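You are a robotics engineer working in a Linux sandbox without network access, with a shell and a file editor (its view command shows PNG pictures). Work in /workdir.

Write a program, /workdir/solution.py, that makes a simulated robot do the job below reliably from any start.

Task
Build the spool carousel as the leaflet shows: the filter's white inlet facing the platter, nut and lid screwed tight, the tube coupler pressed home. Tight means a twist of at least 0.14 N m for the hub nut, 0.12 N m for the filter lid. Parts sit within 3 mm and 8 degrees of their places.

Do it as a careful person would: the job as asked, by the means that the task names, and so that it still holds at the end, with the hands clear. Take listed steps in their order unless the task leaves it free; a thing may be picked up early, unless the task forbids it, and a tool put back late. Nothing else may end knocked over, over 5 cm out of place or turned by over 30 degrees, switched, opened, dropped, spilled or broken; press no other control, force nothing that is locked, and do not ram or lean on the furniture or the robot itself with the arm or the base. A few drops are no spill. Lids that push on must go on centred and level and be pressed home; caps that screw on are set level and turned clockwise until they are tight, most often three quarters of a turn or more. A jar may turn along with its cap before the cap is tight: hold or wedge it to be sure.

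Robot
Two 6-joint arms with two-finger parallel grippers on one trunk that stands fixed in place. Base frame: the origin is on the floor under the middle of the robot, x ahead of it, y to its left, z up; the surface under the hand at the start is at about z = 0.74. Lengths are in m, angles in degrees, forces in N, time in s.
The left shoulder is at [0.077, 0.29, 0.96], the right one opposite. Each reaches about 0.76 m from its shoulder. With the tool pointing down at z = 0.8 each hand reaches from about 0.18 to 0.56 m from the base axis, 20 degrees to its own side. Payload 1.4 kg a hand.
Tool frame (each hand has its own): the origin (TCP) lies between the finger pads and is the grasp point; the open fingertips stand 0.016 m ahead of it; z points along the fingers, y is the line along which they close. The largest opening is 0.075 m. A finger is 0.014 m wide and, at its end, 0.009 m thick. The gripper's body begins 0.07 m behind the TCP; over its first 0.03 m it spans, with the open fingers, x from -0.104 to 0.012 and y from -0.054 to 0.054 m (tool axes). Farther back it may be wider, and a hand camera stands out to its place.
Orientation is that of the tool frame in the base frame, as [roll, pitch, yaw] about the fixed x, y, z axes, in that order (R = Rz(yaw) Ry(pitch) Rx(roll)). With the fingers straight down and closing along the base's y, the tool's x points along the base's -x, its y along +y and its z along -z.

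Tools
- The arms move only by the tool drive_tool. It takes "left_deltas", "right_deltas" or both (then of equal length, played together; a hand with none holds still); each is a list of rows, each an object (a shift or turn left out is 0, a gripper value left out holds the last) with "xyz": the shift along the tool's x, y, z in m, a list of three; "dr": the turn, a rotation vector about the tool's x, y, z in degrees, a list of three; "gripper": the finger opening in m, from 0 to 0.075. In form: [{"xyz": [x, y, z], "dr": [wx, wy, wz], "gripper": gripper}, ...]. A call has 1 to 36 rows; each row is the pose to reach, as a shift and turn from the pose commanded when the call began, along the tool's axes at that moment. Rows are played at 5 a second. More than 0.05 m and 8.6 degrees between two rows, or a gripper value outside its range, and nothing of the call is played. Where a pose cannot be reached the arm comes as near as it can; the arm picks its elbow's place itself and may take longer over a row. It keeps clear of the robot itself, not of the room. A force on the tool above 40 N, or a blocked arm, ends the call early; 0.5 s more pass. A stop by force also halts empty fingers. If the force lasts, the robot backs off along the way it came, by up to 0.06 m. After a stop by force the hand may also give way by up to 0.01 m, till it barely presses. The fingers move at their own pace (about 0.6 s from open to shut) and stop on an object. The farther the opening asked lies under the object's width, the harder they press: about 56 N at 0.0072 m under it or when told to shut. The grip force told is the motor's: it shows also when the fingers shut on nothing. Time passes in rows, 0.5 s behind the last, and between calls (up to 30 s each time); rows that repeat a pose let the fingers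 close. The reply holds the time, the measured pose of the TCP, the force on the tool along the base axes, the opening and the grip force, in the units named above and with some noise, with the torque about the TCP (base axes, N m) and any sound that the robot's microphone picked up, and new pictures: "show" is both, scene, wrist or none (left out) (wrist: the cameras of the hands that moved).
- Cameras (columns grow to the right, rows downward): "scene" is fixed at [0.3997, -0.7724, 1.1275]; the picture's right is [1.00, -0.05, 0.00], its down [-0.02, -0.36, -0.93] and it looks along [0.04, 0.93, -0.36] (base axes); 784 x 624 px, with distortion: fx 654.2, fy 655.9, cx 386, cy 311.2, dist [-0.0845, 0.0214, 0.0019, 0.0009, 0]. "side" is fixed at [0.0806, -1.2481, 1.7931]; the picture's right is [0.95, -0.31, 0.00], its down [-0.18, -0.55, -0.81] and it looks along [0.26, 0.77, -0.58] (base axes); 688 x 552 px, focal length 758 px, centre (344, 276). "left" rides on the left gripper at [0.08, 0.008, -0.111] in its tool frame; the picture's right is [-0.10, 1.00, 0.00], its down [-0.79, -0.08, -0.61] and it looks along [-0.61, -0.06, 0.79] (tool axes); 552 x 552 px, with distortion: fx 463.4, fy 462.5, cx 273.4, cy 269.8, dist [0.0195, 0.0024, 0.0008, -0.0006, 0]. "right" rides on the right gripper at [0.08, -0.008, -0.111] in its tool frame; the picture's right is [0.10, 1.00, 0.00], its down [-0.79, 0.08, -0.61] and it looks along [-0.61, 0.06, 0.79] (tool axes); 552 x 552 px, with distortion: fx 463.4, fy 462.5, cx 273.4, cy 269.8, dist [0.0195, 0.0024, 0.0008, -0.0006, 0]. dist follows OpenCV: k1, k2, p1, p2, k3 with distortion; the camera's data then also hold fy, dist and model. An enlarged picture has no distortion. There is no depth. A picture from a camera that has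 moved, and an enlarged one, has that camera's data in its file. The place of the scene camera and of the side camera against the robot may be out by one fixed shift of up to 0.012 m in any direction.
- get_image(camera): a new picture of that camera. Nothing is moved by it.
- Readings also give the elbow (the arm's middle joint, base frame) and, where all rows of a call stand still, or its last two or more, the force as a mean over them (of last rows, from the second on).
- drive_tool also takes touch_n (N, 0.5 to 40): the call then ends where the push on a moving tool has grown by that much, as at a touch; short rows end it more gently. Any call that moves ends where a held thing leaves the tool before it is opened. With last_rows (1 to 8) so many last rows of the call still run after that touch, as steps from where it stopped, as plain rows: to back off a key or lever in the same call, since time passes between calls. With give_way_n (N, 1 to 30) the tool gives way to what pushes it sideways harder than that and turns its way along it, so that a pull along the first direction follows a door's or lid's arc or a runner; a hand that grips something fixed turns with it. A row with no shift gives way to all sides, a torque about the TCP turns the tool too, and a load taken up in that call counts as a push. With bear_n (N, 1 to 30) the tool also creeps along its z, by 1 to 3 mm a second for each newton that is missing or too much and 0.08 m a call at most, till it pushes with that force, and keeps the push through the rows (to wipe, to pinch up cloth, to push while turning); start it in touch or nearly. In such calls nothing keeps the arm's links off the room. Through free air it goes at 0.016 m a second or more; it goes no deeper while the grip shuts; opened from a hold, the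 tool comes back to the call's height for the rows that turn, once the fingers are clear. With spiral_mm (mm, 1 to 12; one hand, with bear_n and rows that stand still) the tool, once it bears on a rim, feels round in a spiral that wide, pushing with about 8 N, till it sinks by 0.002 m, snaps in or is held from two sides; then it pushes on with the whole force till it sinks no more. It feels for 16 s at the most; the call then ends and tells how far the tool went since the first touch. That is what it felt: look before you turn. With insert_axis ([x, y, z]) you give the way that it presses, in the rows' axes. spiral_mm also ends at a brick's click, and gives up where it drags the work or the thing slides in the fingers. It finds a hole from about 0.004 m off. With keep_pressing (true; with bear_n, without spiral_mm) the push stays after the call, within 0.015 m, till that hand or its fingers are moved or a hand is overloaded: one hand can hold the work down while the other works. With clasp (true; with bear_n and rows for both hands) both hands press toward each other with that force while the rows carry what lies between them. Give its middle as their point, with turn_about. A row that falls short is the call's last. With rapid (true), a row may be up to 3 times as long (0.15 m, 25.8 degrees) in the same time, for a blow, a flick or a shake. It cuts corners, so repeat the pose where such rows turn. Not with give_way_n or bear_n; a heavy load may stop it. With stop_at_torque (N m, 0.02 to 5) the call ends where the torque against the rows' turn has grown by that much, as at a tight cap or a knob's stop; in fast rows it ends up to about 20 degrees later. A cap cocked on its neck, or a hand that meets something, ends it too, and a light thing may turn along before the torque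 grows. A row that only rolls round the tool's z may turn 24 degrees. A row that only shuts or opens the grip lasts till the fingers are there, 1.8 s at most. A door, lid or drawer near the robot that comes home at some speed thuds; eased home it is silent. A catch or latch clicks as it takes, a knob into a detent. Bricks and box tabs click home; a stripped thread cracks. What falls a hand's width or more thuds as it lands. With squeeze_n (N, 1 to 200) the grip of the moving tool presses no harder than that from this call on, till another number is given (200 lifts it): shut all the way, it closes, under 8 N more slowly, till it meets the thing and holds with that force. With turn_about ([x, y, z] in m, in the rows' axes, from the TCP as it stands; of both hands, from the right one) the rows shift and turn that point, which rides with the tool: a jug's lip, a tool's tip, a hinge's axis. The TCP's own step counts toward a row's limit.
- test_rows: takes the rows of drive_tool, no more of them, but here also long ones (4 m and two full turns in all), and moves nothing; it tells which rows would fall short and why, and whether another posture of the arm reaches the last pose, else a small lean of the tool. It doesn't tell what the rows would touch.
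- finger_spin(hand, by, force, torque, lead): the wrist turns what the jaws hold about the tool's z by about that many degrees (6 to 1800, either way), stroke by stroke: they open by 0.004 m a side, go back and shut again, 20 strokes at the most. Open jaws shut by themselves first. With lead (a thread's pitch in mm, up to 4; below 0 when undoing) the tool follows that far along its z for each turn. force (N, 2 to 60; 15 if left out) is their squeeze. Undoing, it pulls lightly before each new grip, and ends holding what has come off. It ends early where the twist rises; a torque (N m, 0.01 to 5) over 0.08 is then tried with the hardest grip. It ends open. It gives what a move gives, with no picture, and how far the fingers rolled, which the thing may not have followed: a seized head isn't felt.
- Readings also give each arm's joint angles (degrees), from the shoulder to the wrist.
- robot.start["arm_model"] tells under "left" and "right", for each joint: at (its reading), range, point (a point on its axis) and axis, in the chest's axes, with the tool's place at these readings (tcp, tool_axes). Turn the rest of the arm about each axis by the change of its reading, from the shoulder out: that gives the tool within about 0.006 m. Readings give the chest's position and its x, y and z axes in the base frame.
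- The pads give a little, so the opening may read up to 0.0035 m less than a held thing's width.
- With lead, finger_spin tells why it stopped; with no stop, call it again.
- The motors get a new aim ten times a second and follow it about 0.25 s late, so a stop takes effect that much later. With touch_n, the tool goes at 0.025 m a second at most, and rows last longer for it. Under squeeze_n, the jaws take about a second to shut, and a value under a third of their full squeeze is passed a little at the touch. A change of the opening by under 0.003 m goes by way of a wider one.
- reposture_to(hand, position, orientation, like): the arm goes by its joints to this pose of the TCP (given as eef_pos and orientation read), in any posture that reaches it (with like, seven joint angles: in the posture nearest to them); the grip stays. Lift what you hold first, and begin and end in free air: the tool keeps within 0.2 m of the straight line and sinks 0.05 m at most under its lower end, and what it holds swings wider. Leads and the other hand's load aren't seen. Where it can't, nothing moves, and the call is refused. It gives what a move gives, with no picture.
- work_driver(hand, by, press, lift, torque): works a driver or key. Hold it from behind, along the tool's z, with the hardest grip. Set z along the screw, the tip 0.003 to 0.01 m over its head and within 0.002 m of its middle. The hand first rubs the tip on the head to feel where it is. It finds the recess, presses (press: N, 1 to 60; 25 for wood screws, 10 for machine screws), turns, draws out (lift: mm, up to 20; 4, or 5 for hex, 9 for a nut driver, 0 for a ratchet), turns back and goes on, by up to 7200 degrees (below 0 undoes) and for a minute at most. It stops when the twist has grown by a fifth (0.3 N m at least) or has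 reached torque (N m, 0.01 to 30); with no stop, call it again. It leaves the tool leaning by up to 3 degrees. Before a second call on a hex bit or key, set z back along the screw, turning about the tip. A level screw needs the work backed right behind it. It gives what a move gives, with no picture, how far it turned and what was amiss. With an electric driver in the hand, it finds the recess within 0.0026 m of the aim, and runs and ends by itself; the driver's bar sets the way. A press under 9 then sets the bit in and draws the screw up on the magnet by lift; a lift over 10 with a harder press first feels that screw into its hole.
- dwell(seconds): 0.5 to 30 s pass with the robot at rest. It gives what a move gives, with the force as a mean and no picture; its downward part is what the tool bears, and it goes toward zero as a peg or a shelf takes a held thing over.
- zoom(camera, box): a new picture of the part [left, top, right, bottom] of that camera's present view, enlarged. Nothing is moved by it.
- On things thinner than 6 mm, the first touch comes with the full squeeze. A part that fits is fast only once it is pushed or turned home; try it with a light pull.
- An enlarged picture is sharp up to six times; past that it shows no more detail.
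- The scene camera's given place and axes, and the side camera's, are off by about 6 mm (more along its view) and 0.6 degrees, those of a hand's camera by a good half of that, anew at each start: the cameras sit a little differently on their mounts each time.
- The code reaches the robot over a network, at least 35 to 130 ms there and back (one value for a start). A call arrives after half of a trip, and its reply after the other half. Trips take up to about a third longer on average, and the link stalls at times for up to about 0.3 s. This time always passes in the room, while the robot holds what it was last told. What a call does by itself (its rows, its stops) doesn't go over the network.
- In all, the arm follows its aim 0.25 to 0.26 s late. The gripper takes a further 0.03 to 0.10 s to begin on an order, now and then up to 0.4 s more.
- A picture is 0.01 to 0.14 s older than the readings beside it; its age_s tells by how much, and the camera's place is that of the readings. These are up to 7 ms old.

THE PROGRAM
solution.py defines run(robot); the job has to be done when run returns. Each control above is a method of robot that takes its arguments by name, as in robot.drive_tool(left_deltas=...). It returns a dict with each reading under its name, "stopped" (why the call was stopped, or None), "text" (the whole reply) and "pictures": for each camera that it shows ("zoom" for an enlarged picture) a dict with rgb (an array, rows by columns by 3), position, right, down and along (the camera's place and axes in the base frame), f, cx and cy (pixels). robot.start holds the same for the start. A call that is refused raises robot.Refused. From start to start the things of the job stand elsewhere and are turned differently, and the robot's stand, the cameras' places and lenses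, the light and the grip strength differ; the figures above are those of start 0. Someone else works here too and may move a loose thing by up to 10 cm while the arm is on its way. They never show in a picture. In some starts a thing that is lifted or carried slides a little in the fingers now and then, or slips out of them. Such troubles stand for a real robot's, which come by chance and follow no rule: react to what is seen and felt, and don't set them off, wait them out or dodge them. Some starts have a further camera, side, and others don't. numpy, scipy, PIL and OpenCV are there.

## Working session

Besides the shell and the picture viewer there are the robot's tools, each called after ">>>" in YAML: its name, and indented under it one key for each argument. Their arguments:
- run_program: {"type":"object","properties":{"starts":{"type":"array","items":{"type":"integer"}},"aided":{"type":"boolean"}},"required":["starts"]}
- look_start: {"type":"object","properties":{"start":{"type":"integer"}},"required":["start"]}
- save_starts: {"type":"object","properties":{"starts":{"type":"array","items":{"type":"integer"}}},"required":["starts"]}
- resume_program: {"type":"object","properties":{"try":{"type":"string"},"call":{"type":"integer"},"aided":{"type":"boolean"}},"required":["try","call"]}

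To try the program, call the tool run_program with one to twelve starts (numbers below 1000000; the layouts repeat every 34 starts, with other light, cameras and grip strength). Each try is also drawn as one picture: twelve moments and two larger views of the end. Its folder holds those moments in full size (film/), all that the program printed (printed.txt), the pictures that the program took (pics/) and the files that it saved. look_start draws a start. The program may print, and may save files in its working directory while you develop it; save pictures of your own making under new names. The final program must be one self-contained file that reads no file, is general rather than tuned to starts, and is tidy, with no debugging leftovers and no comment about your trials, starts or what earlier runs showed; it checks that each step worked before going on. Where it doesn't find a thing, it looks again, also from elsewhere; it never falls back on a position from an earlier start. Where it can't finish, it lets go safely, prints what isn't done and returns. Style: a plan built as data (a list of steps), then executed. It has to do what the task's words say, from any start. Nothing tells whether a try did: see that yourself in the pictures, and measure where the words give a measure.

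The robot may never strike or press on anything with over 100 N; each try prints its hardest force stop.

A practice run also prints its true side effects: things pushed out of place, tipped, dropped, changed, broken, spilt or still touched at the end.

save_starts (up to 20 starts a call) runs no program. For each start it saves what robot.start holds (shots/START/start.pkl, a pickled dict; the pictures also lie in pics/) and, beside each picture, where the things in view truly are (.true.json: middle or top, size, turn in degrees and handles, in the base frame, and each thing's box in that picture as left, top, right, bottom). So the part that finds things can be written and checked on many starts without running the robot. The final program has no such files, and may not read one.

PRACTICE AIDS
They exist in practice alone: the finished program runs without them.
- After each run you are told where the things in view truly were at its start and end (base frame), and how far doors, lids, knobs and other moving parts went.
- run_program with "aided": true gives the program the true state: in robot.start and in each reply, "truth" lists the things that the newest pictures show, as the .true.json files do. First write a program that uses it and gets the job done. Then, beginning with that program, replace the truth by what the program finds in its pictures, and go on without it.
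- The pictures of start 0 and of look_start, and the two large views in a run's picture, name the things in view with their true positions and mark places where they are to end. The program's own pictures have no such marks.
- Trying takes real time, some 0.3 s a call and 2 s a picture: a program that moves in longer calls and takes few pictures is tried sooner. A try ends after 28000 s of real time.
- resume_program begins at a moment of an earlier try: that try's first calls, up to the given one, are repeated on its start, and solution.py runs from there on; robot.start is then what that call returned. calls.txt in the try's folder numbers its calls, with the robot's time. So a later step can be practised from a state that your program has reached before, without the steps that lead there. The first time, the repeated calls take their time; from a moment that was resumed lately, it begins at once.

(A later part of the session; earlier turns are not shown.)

View /workdir/runs/036_start34/film.png

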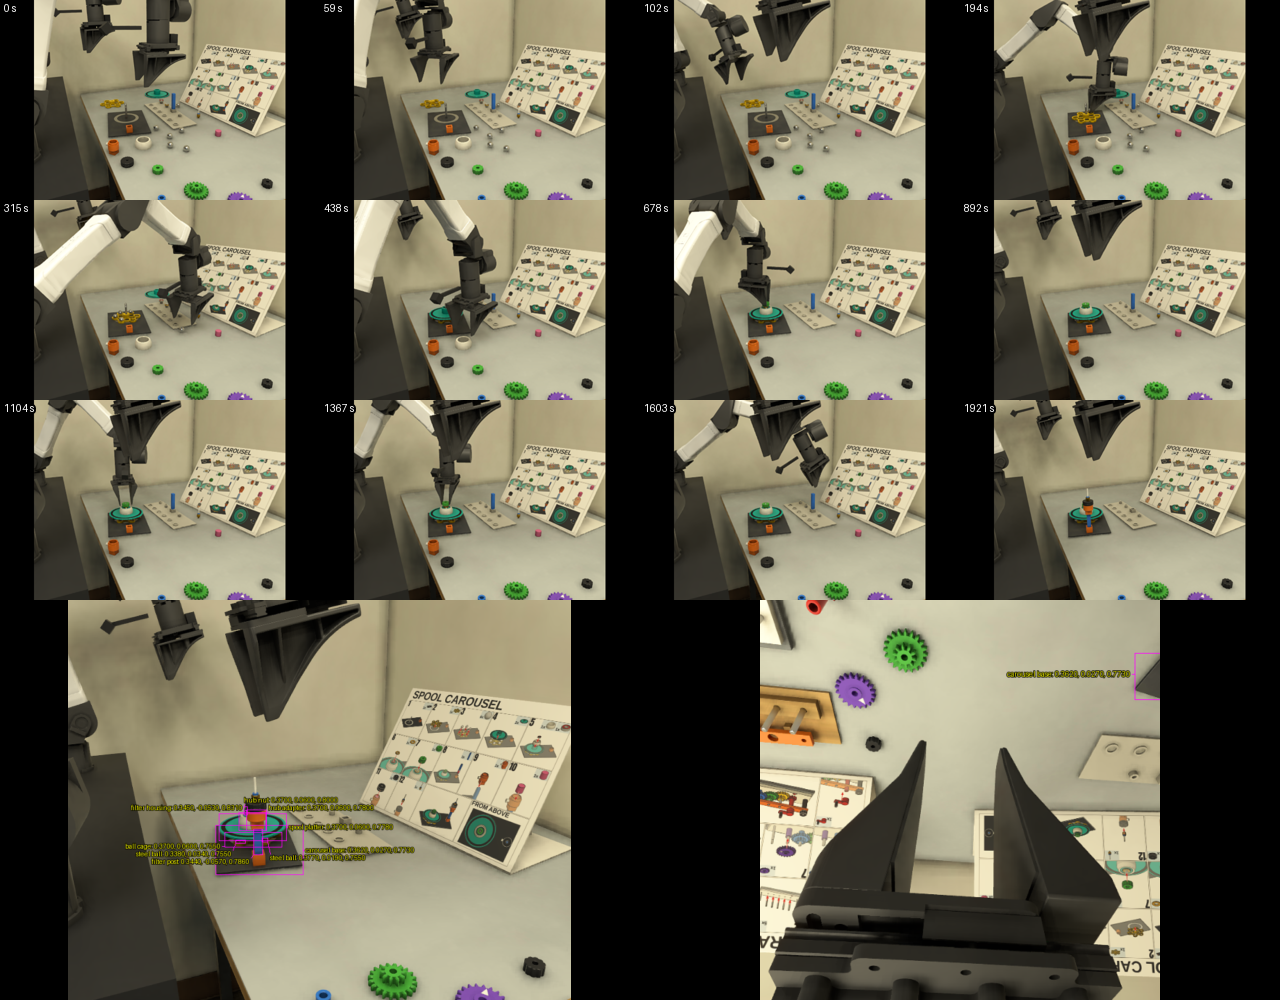

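```bash
cd /workdir && ls && ls old | tail -8 && ls runs | tail -10 && wc -l src/*.py
```

```text
__pycache__
dev
old
pics
runs
shots
solution.py
src
start0
state
tmp
src_028
src_029
src_030
src_031
src_033
src_034
src_035
src_036
035_start59
035_start60
036_start202
036_start34
036_start35
036_start62
036_start63
036_start64
036_start65
036_start67
   194 src/a_geometry.py
   212 src/b_solids.py
   133 src/c_parts.py
   262 src/d_vision.py
   251 src/e_arm.py
    75 src/f_calibration.py
   303 src/g_finding.py
   143 src/h_room.py
   293 src/i_bench.py
    96 src/j_grasps.py
   299 src/k_handling.py
   102 src/l_screwing.py
   353 src/m_fitting.py
    32 src/n_plan.py
  2748 total
```

```bash
cd /workdir && cat src/l_screwing.py src/m_fitting.py src/n_plan.py
```

```text
# ---------------------------------------------------------------------------------------------
# Screwing
# ---------------------------------------------------------------------------------------------

@dataclass(frozen=True)
class Thread:
    """length and pitch are in mm, as is mouth, the height above which a part has not gone on; twist is what counts
    as tight in N m, and play is how far, in degrees, the part that bears the thread can turn either way from its middle."""
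    length: float
    pitch: float
    mouth: float
    twist: float
    play: float = 0.0

    @property
    def angle(self):
        return 360 * self.length / self.pitch


class Winder:
    """Turns a load on its thread, in strokes between which the fingers open and go back. Angles are in degrees."""

    WRIST_FRICTION = 0.07
    GAP = 15 * MM

    def __init__(self, load, thread, T, room):
        self.load, self.thread, self.seat, self.angle = load, thread, T @ load.held, 0.0
        self.start = load.height(T) + 0.7 * MM + self.sunk
        angles = np.arange(-240, 241, 5)
        costs = effort(load.arm, np.array([self.tool(a) for a in angles]), room, load.width + self.GAP, thread.length * MM, 0)
        barred = angles[costs > min(costs[angles == 0][0] + 3, 12)]
        self.ends = min(barred[barred > 0], default=245) - 5, max(barred[barred < 0], default=-245) + 5
        log('  range', self.ends, load.arm.q / DEG)  #DEV

    @property
    def sunk(self):
        return min(max(self.load.part.wound, 0) / self.thread.angle, 1) * self.thread.length * MM

    def tool(self, angle, height=0.0):
        return raised(self.seat, height) @ spin(angle * DEG) @ inv(self.load.held)

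    def turn(self, by, force):
        """Turns clockwise (back, if `by` is negative) as far as the stroke goes. Gives the torque against that."""
        end = np.clip(self.angle - by, *sorted(self.ends))
        self.load.push([self.tool(a) for a in np.linspace(self.angle, end, int(abs(by) / 8.1) + 2)[1:]], force)
        self.load.feel()
        self.load.part.wound += self.angle - end
        self.angle = end
        log(f'  turn {self.load.part.wound:.0f} at {end:.0f}', self.load.arm.error(self.tool(end), self.load.held[:3, 3]) / MM, self.load.arm.reading('wrist_force'), self.load.arm.reading('torque'), sound(self.load.arm))  #DEV
        return self.load.arm.reading('torque')[2]

    def stroke(self, by, force):
        """Turns like `turn`, with a new grip first if the stroke is at its end."""
        begin, end = self.ends[::int(np.sign(by))]
        if abs(self.angle - end) < 3:
            self.regrip(begin)
        return self.turn(by, force)

    def regrip(self, towards):
        """Takes a new grip, a whole number of lobes further round."""
        load, height = self.load, self.start - self.sunk
        arm, lobe = load.arm, load.part.shape.period / DEG
        back = np.trunc((towards - self.angle) / lobe) * lobe
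        if back == 0:
            raise Trouble(f'there is no room to turn the {load.part.kind}')
        arm.grip(load.width + self.GAP)
        arm.follow([self.tool(self.angle + back * t, height + 4 * MM * t) for t in eased(abs(back) / 8)], hold=1)
        self.angle += back
        T = self.tool(self.angle, height)
        arm.descend(T, 2 * MM, PAD)
        log('  back', arm.error(T, PAD) / MM)  #DEV
        if abs(arm.error(T, PAD)[2]) < 4 * MM:
            arm.grip(0, squeeze_n=load.hold.squeeze)
        log('  shut', f'{arm.width / MM:.1f}')  #DEV
        if abs(arm.width - load.width) > 3 * MM:
            raise Trouble(f'the fingers did not get hold of the {load.part.kind} again')

    def tighten(self):
        """Turns till the twist is well over what counts as tight, or stays over it. Tells whether it came to that."""
        part, thread, torques = self.load.part, self.thread, [self.WRIST_FRICTION] * 8
        while part.wound < thread.angle + 720:
            twists = (np.array(torques[-8:]) - np.percentile(torques, 30)) / thread.twist
            if twists[-1] > 3 or twists[-2:].min() > 2 or twists.min() > 1.3:
                return True
            by, force = (3, 9) if twists[-1] > 0.65 else (40, 4) if part.wound < 0.85 * thread.angle else (8, 4)
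            torques.append(self.stroke(by, force))
        return False

    def relax(self):
        """Eases off. Where there is play, turns back till no twist is left, and then to the middle of it."""
        for _ in range(8 if self.thread.play else 0):
            if self.turn(-3, 3) < 0.02:
                break
        self.turn(-self.thread.play, 0)

    def undo(self):
        part = self.load.part
        part.wound = min(part.wound, self.thread.angle)
        while part.wound > -60:
            self.stroke(-40, 0)


# ---------------------------------------------------------------------------------------------
# Fitting parts
# ---------------------------------------------------------------------------------------------

GIVE = 0.25 * MM
ATTEMPTS = 12


class Missing(Trouble):
    """A part has been looked for everywhere."""


@dataclass(frozen=True, eq=False)
class Step:
    """One part of the leaflet: it goes to `seat` in the frame of the part `onto`.

    entry and drop: how far above the seat, in mm, it begins to engage and the fingers let go of it;
    turns: it may be turned by multiples of so many degrees; press: how hard, at the most, it is pressed home, in N;
    snaps or thread: what makes it fast.
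    """
    kind: str
    onto: str
    seat: np.ndarray
    entry: float
    drop: float = 0.0
    turns: int = 10
    press: float = 0.0
    snaps: bool = False
    thread: Thread = None


class Fitter(Handler):
    """Puts parts in their places on the base."""

    def __init__(self, robot, plan):
        super().__init__(robot, plan)
        self.plan, self.mishaps = plan, (Trouble, robot.Refused, ValueError, LookupError, cv2.error)

    @property
    def left(self):
        """The steps that are still to be done."""
        return self.plan[len(self.built[1:]):]

    def seat(self, step):
        """The seat of a step's part, as things stand now."""
        return Seat(self.onto(step).pose @ step.seat, step.turns, step.entry * MM, step.drop * MM, 90 * bool(step.thread))

    def onto(self, step):
        return next(t for t in self.built if t.kind == step.onto)

    # Lining up

    def sight_base(self, view, *enlarged):
        """Brings the base's pose up to date from pictures taken in one place; if it has been moved, it is looked for."""
        base = self.base
        others = in_the_way(view, base.shape, base.pose, self.besides(base))
        level = on_table(base.pose)
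        spread = [3 * MM, 3 * MM, 0.8 * MM, 0.2 * DEG, 0.2 * DEG, 2 * DEG]
        fit = fit_edges([view], base.shape, level, spread, 2 * MM, others)
        if fit.share < 0.7:
            fits = [fit_edges([view], base.shape, slide(view, base.shape, level, 0.012, others)[0], spread, 3 * MM, others), fit]
            fit = max(fits, key=lambda fit: fit.share)
        show(view, f'base {fit.share:.2f}', [(base.shape, fit.pose, others)])  #DEV
        log('  base', f'{fit.share:.2f} {fit.seen:.0f}', step_text(fit.pose, base.pose), f'z {(fit.pose[2, 3] - TABLE) / MM:.1f}')  #DEV
        if fit.seen < 25:
            return
        if fit.share < 0.45:
            self.seek_base(self.working)
            raise Trouble('the base was not where it had been')
        if enlarged:
            wide = fit  #DEV
            fit = fit_edges([view, *enlarged], base.shape, fit.pose, spread, 0.6 * MM, others, level)
            log('  close', f'{fit.share:.2f} {fit.seen:.0f}', step_text(fit.pose, wide.pose))  #DEV
        self.shift(base, fit.pose)

    def seek_base(self, arm):
        """Looks for the base, first from where the hand is and then from higher up."""
        base, load = self.base, self.load
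        on_top = [(part.shape, inv(base.pose) @ part.pose) for part in self.built[1:]]
        for view in self.looks(arm, base.middle, 6, (0.3, 0.38), load):
            carried = [(load.part.shape, arm.pose @ load.held)] if load else []
            fit = find_pushed_base(view, on_table(base.pose), lambda B: carried + [(shape, B @ local) for shape, local in on_top])
            log('  base found', f'{fit.share:.2f} {fit.seen:.0f}', step_text(fit.pose, base.pose))  #DEV
            if fit.share > 0.62 and fit.seen > 60:
                self.shift(base, on_table(fit.pose))
                return

    def sight_built(self, part, view=None):
        """Brings up to date the pose of a part on the base, which may have turned, from an enlarged picture."""
        spread = [1 * MM, 1 * MM, 0.2 * MM, 0.3 * DEG, 0.3 * DEG, 5 * DEG]
        fit = self.measure(self.working, part, spread=spread, reach=0.002, view=view)
        if fit:
            self.shift(part, fit.pose)

    def line_up(self, step, turn):
        """Measures the load and its seat afresh. Gives the tool's pose that puts it in the seat."""
        load, onto = self.load, self.onto(step)
        arm, part = load.arm, load.part
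        load.feel()
        wide, entry = arm.look(), raised(self.seat(step).pose, step.entry * MM)[:3, 3]
        view = arm.zoom((part.middle + entry) / 2, part.shape.size + np.linalg.norm(part.middle - entry) / 2 + 0.006)
        self.sight_load(view)
        self.sight_base(wide, view)
        if onto is not self.base:
            self.sight_built(onto, None if onto.shape.size > 0.05 else view)
        seat = self.seat(step).pose @ turn
        if step.turns == 10:
            seat = seat @ spin(heading(inv(seat) @ part.pose))
        return seat @ inv(load.held)

    # Putting in

    def insert(self, step):
        """Puts the load in its seat. A miss tells how high it sits in the fingers, which pictures tell less well."""
        load, entry = self.load, step.entry * MM
        arm = load.arm
        if step.drop and step.kind != 'ball':
            tips = apply(inv(load.held), FINGERTIPS)[:, 2].min() / MM
            step = replace(step, drop=step.drop + max(load.hold.tips - tips, 0))
        turn = self.carry(self.seat(step))
        for _ in range(5):
            T = self.line_up(step, turn)
            arm.descend(raised(T, entry + 5 * MM), 1.2 * MM, load.held[:3, 3])
            log('  settled', arm.error(T, load.held[:3, 3]) / MM)  #DEV
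            T = self.line_up(step, turn)
            log('  before', arm.error(T, load.held[:3, 3]) / MM, 'q3 %.0f' % (arm.q[2] / DEG))  #DEV
            load.part.wound = 0
            self.lower(step, T)
            if self.fasten(step, T):
                return
            log('  MISS')  #DEV
            excess, sight = entry - 0.5 * MM - load.height(T), unit(arm.camera[:3, 3] - load.held[:3, 3])
            if abs(excess) < max(5 * MM, load.part.shape.height / 7):
                load.expected = load.held = shifted(load.held, 0.7 * excess * sight / max(arm.pose[2, :3] @ sight, 0.5))
                load.felt = True
            self.back_out(step, T)
        raise Misfit(f'the {step.kind} does not go in')

    def back_out(self, step, T):
        arm = self.load.arm
        arm.goal = arm.pose
        arm.glide(above(arm, arm.pose, step.entry * MM + 0.014 - self.load.height(T)), 0.008, hold=2, free=False, show=True)

    def sink(self, T, height, pace):
        """Lowers the load to some height above its seat. Tells whether it got there."""
        load = self.load
        load.arm.glide(raised(T, height), pace, hold=2, free=False)
        log(f'  sunk to {height / MM:.0f}:', load.arm.error(T, load.held[:3, 3]) / MM, load.arm.reading('wrist_force'), sound(load.arm))  #DEV
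        return load.height(T) < height + 2.5 * MM

    def lower(self, step, T):
        """Lowers the load slowly through the mouth of its seat and, if it goes in, the rest of the way."""
        first = step.entry - 8 if step.thread else step.entry / 2 if step.snaps else max(step.entry - 6, step.drop)
        if self.sink(T, first * MM, 0.003) and first > step.drop and not (step.thread or step.snaps):
            self.sink(T, step.drop * MM, 0.008)

    def fasten(self, step, T):
        """Brings a load that is in the mouth of its seat home. Tells whether it is far enough in to be let go."""
        load = self.load
        if step.thread:
            return self.screw(step.thread, T)
        if step.press:
            return self.press_home(step, T)
        if step.drop + 2.5 < load.height(T) / MM < step.entry - 4:
            self.press(T, 7)
            self.sink(T, step.drop * MM, 0.004)
        return load.height(T) < max(step.entry - 7, step.drop + (4.5 if step.kind == 'ball' else 2.5)) * MM

    def press_home(self, step, T):
        """Presses the load into its seat. While it sticks in the mouth of a deep one, it is rocked to and fro."""
        load = self.load
        for tilt in (0,) if step.snaps else (0, 3, -3, 6, -6):
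            if load.height(T) < max(step.entry - 1.5, 8) * MM:
                self.press(T @ load.held @ pose(rot(load.held[1, :3] * tilt * DEG)) @ inv(load.held), step.press)
                if load.part.fast or load.height(T) < step.entry / 3 * MM:
                    return True
        return False

    def press(self, T, force):
        """Presses the load down harder and harder, up to some force, till it is down or has snapped in. Then eases off."""
        load = self.load
        for push in range(3, int(force) + 1, 4):
            snapped = load.part.fast
            if load.height(T) < -5 * MM - push * GIVE:
                raise Misfit(f'nothing bears the {load.part.kind}')
            load.push([T], push)
            log('  press', push, load.arm.error(T, load.held[:3, 3]) / MM, load.arm.reading('wrist_force'), sound(load.arm))  #DEV
            if snapped or push > 7 and not load.part.fast and load.height(T) < -3 * MM:
                break
        load.push([T], 0)
        log('  eased', load.arm.error(T, load.held[:3, 3]) / MM)  #DEV

    def screw(self, thread, T):
        """Screws the load tight. If it jams early or never gets tight, it is screwed off again."""
        load = self.load
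        for force in (6, 3):
            load.push([T], force)
            log('  bear', force, load.arm.error(T, load.held[:3, 3]) / MM)  #DEV
        if load.height(T) > thread.mouth * MM:
            return False
        try:
            winder = Winder(load, thread, T, self.room(load.arm, load.part))
            if winder.tighten() and load.part.wound > 0.6 * thread.angle:
                load.part.fast = True
                winder.relax()
            else:
                winder.undo()
        except self.mishaps:
            self.release()
            raise
        return load.part.fast

    # Checking

    def examine(self, step, part):
        """Looks for a part in its seat, if need be from several sides. Takes its pose and tells whether it is there."""
        arm = self.working if apart(self.working.pose, part.pose) < 0.08 else self.nearest_first(part.middle)[0]
        rises = [0] if part.kind == 'ball' else [0, 3, 7, 12]
        spread = [0.6 * MM, 0.6 * MM, (max(rises) + 0.1) * MM, 2 * DEG, 2 * DEG, 10 * DEG]
        part.pose = self.seated(step, part.pose)
        for view in self.looks(arm, part.middle, 3, (0.18, 0.22)):
            self.built.append(part)
            try:
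                self.sight_base(view)
                if part.kind == 'ball':
                    self.sight_built(self.onto(step))
            finally:
                self.built.remove(part)
            view = arm.zoom(part.middle + UP * 0.004, part.shape.size + 0.014)
            fit = self.measure(arm, part, [raised(part.pose, rise * MM) for rise in rises], spread, 0.002, view, 0.4)
            if fit:
                part.pose = raised(self.seated(step, fit.pose), fit.pose[2, 3] - part.pose[2, 3])
                return True
        return False

    def seated(self, step, T):
        """The pose of a step's part in its seat, turned as it is at T."""
        seat = self.seat(step).pose
        return seat @ spin(heading(inv(seat) @ T))

    def in_seat(self, step, part):
        """Tells whether a part is thought to be in its seat, the right way round, if not all the way down."""
        seat = self.seat(step).pose
        turn = wrap(heading(inv(seat) @ part.pose), step.turns * DEG)
        return part.wound > 0 or part.upright and apart(part.pose, seat) < 4 * MM and abs(turn) < 20 * DEG

    def inspect(self, step, part):
        """Checks that a part that has been let go is in its seat. Tells whether it is all the way down."""
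        if not self.examine(step, part) and not part.fast:
            self.lose(part)
            raise Trouble(f'the {part.kind} did not stay in its place')
        return part.fast or part.pose[2, 3] - self.seat(step).pose[2, 3] < (3.5 + step.drop / 2) * MM

    def refasten(self, step, part):
        """Takes hold of a part that is in its seat but not home, and brings it there."""
        self.seize(part, self.seat(step), *self.choose(part, self.seat(step), self.arms)[1:])
        T = self.seated(step, part.pose) @ inv(self.load.held)
        if not self.fasten(step, T):
            self.back_out(step, T)
            self.insert(step)

    # Carrying out a step

    def attempt(self, step):
        """Goes on with a step from wherever its part is: on the table, in the hand or already in its seat."""
        if self.load is None and step.kind in self.missing():
            self.seek(step)
        part = next((t for t in self.loose(step.kind) if self.in_seat(step, t)), None)
        if self.load is None and part is None:
            self.fetch(step.kind, self.seat(step))
        if self.load and not self.load.part.fast:
            self.insert(step)
        elif self.load is None and not part.fast and (not self.inspect(step, part) or step.press or step.thread):
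            self.refasten(step, part)
        if self.load:
            part = self.load.part
            self.load.feel()
            self.release()
        if not self.inspect(step, part) or not self.in_seat(step, part):
            raise Trouble(f'the {part.kind} does not sit right')
        if step.snaps and not part.fast and len(self.tried) < 3:
            raise Trouble(f'the {part.kind} has not snapped in')
        part.pose = self.seated(step, part.pose)
        self.built.append(part)
        self.tried = []

    def seek(self, step):
        """Looks for a part that is missing: on the table, unless another of its kind is at hand, and then in its seat."""
        if not self.loose(step.kind):
            self.recover(step.kind, self.base.middle)
        part = Thing(step.kind, self.seat(step).pose)
        if step.kind in self.missing() and self.examine(step, part):
            self.things.append(part)
        if not self.loose(step.kind):
            raise Missing(f'the {step.kind} is not to be seen')

    def recheck(self):
        """Looks whether the part that was fitted last still sits right; if not, its step is left to be done again."""
        if self.built[1:] and not self.built[-1].fast:
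            part = self.built.pop()
            if self.inspect(self.left[0], part):
                self.built.append(part)

    def regain(self, step, mishap):
        """Sets things right after a mishap, so that a step can be attempted again."""
        arm, load = self.working, self.load
        if arm is None:
            return
        arm.take(arm.robot.dwell(seconds=1.0))
        if load is None:
            self.withdraw(arm, self.top_at(arm.pose, 0.04))
        elif load.gone:
            self.release()
            in_seat = load.part.kind == step.kind and apart(load.part.pose, self.seat(step).pose) < 0.03
            if not (in_seat and self.examine(step, load.part)):
                self.lose(load.part)
        elif not load.part.fast:
            load.mishaps += 1
            if load.mishaps > 2 or isinstance(mishap, Misfit) or load.part.kind != step.kind:
                self.put_aside()
                self.recheck()

    def build(self):
        """Carries out the plan, step by step. After a mishap a step is attempted again, up to ATTEMPTS times."""
        mishap, failures = None, Counter()
        while self.left:
            step = self.left[0]
            try:
                if mishap:
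                    self.regain(step, mishap)
                log('STEP', self.left[0].kind, 't', max(arm.reply['t'] for arm in self.arms))  #DEV
                self.attempt(self.left[0])
                mishap = None
            except self.mishaps as error:
                log('TROUBLE', error if isinstance(error, Trouble) else traceback.format_exc())  #DEV
                mishap = error
                failures[step] += 3 if isinstance(error, Missing) else 1
                if failures[step] >= ATTEMPTS:
                    raise

    def finish(self):
        """Sets down whatever is still held, and takes the hand away."""
        with suppress(*self.mishaps):
            if self.load and not self.load.gone and not self.load.part.fast:
                self.put_aside()
        with suppress(*self.mishaps):
            if self.load:
                self.release()
        with suppress(*self.mishaps):
            if self.working:
                self.park(self.working)


# ---------------------------------------------------------------------------------------------
# The plan
# ---------------------------------------------------------------------------------------------

PLAN = [
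    Step('cage', 'base', at(z=6), entry=61),
    *[Step('ball', 'cage', at(turn=pocket) @ at(42), entry=4, drop=4) for pocket in range(0, 360, 60)],
    Step('platter', 'base', at(z=25), entry=42),
    Step('adapter', 'platter', at(z=4), entry=22),
    Step('bearing', 'base', at(z=44), entry=23, drop=5.7),
    Step('washer', 'base', at(z=51), entry=16, drop=6.5),
    Step('nut', 'base', at(z=53), entry=14, thread=Thread(length=8, pitch=1.25, mouth=9.3, twist=0.14)),
    Step('post', 'base', at(120, 0, 6), entry=20, turns=90, press=11),
    Step('housing', 'base', at(120, 0, 72), entry=14, turns=360, press=11),
    Step('felt', 'housing', at(z=18), entry=20, drop=12),
    Step('lid', 'housing', at(z=32), entry=6, thread=Thread(length=3, pitch=1.5, mouth=6.5, twist=0.12, play=6)),
    Step('coupler', 'lid', at(z=6.7), entry=6, press=27, snaps=True),
]


def run(robot):
    fitter = Fitter(robot, PLAN)
    try:
        fitter.prepare()
        fitter.build()
    except fitter.mishaps as mishap:
        print(f'Stopped: {mishap}.')
    finally:
        fitter.finish()
    print('Not fitted: ' + ', '.join(step.kind for step in fitter.left) + '.' if fitter.left else 'The carousel is built.')
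```

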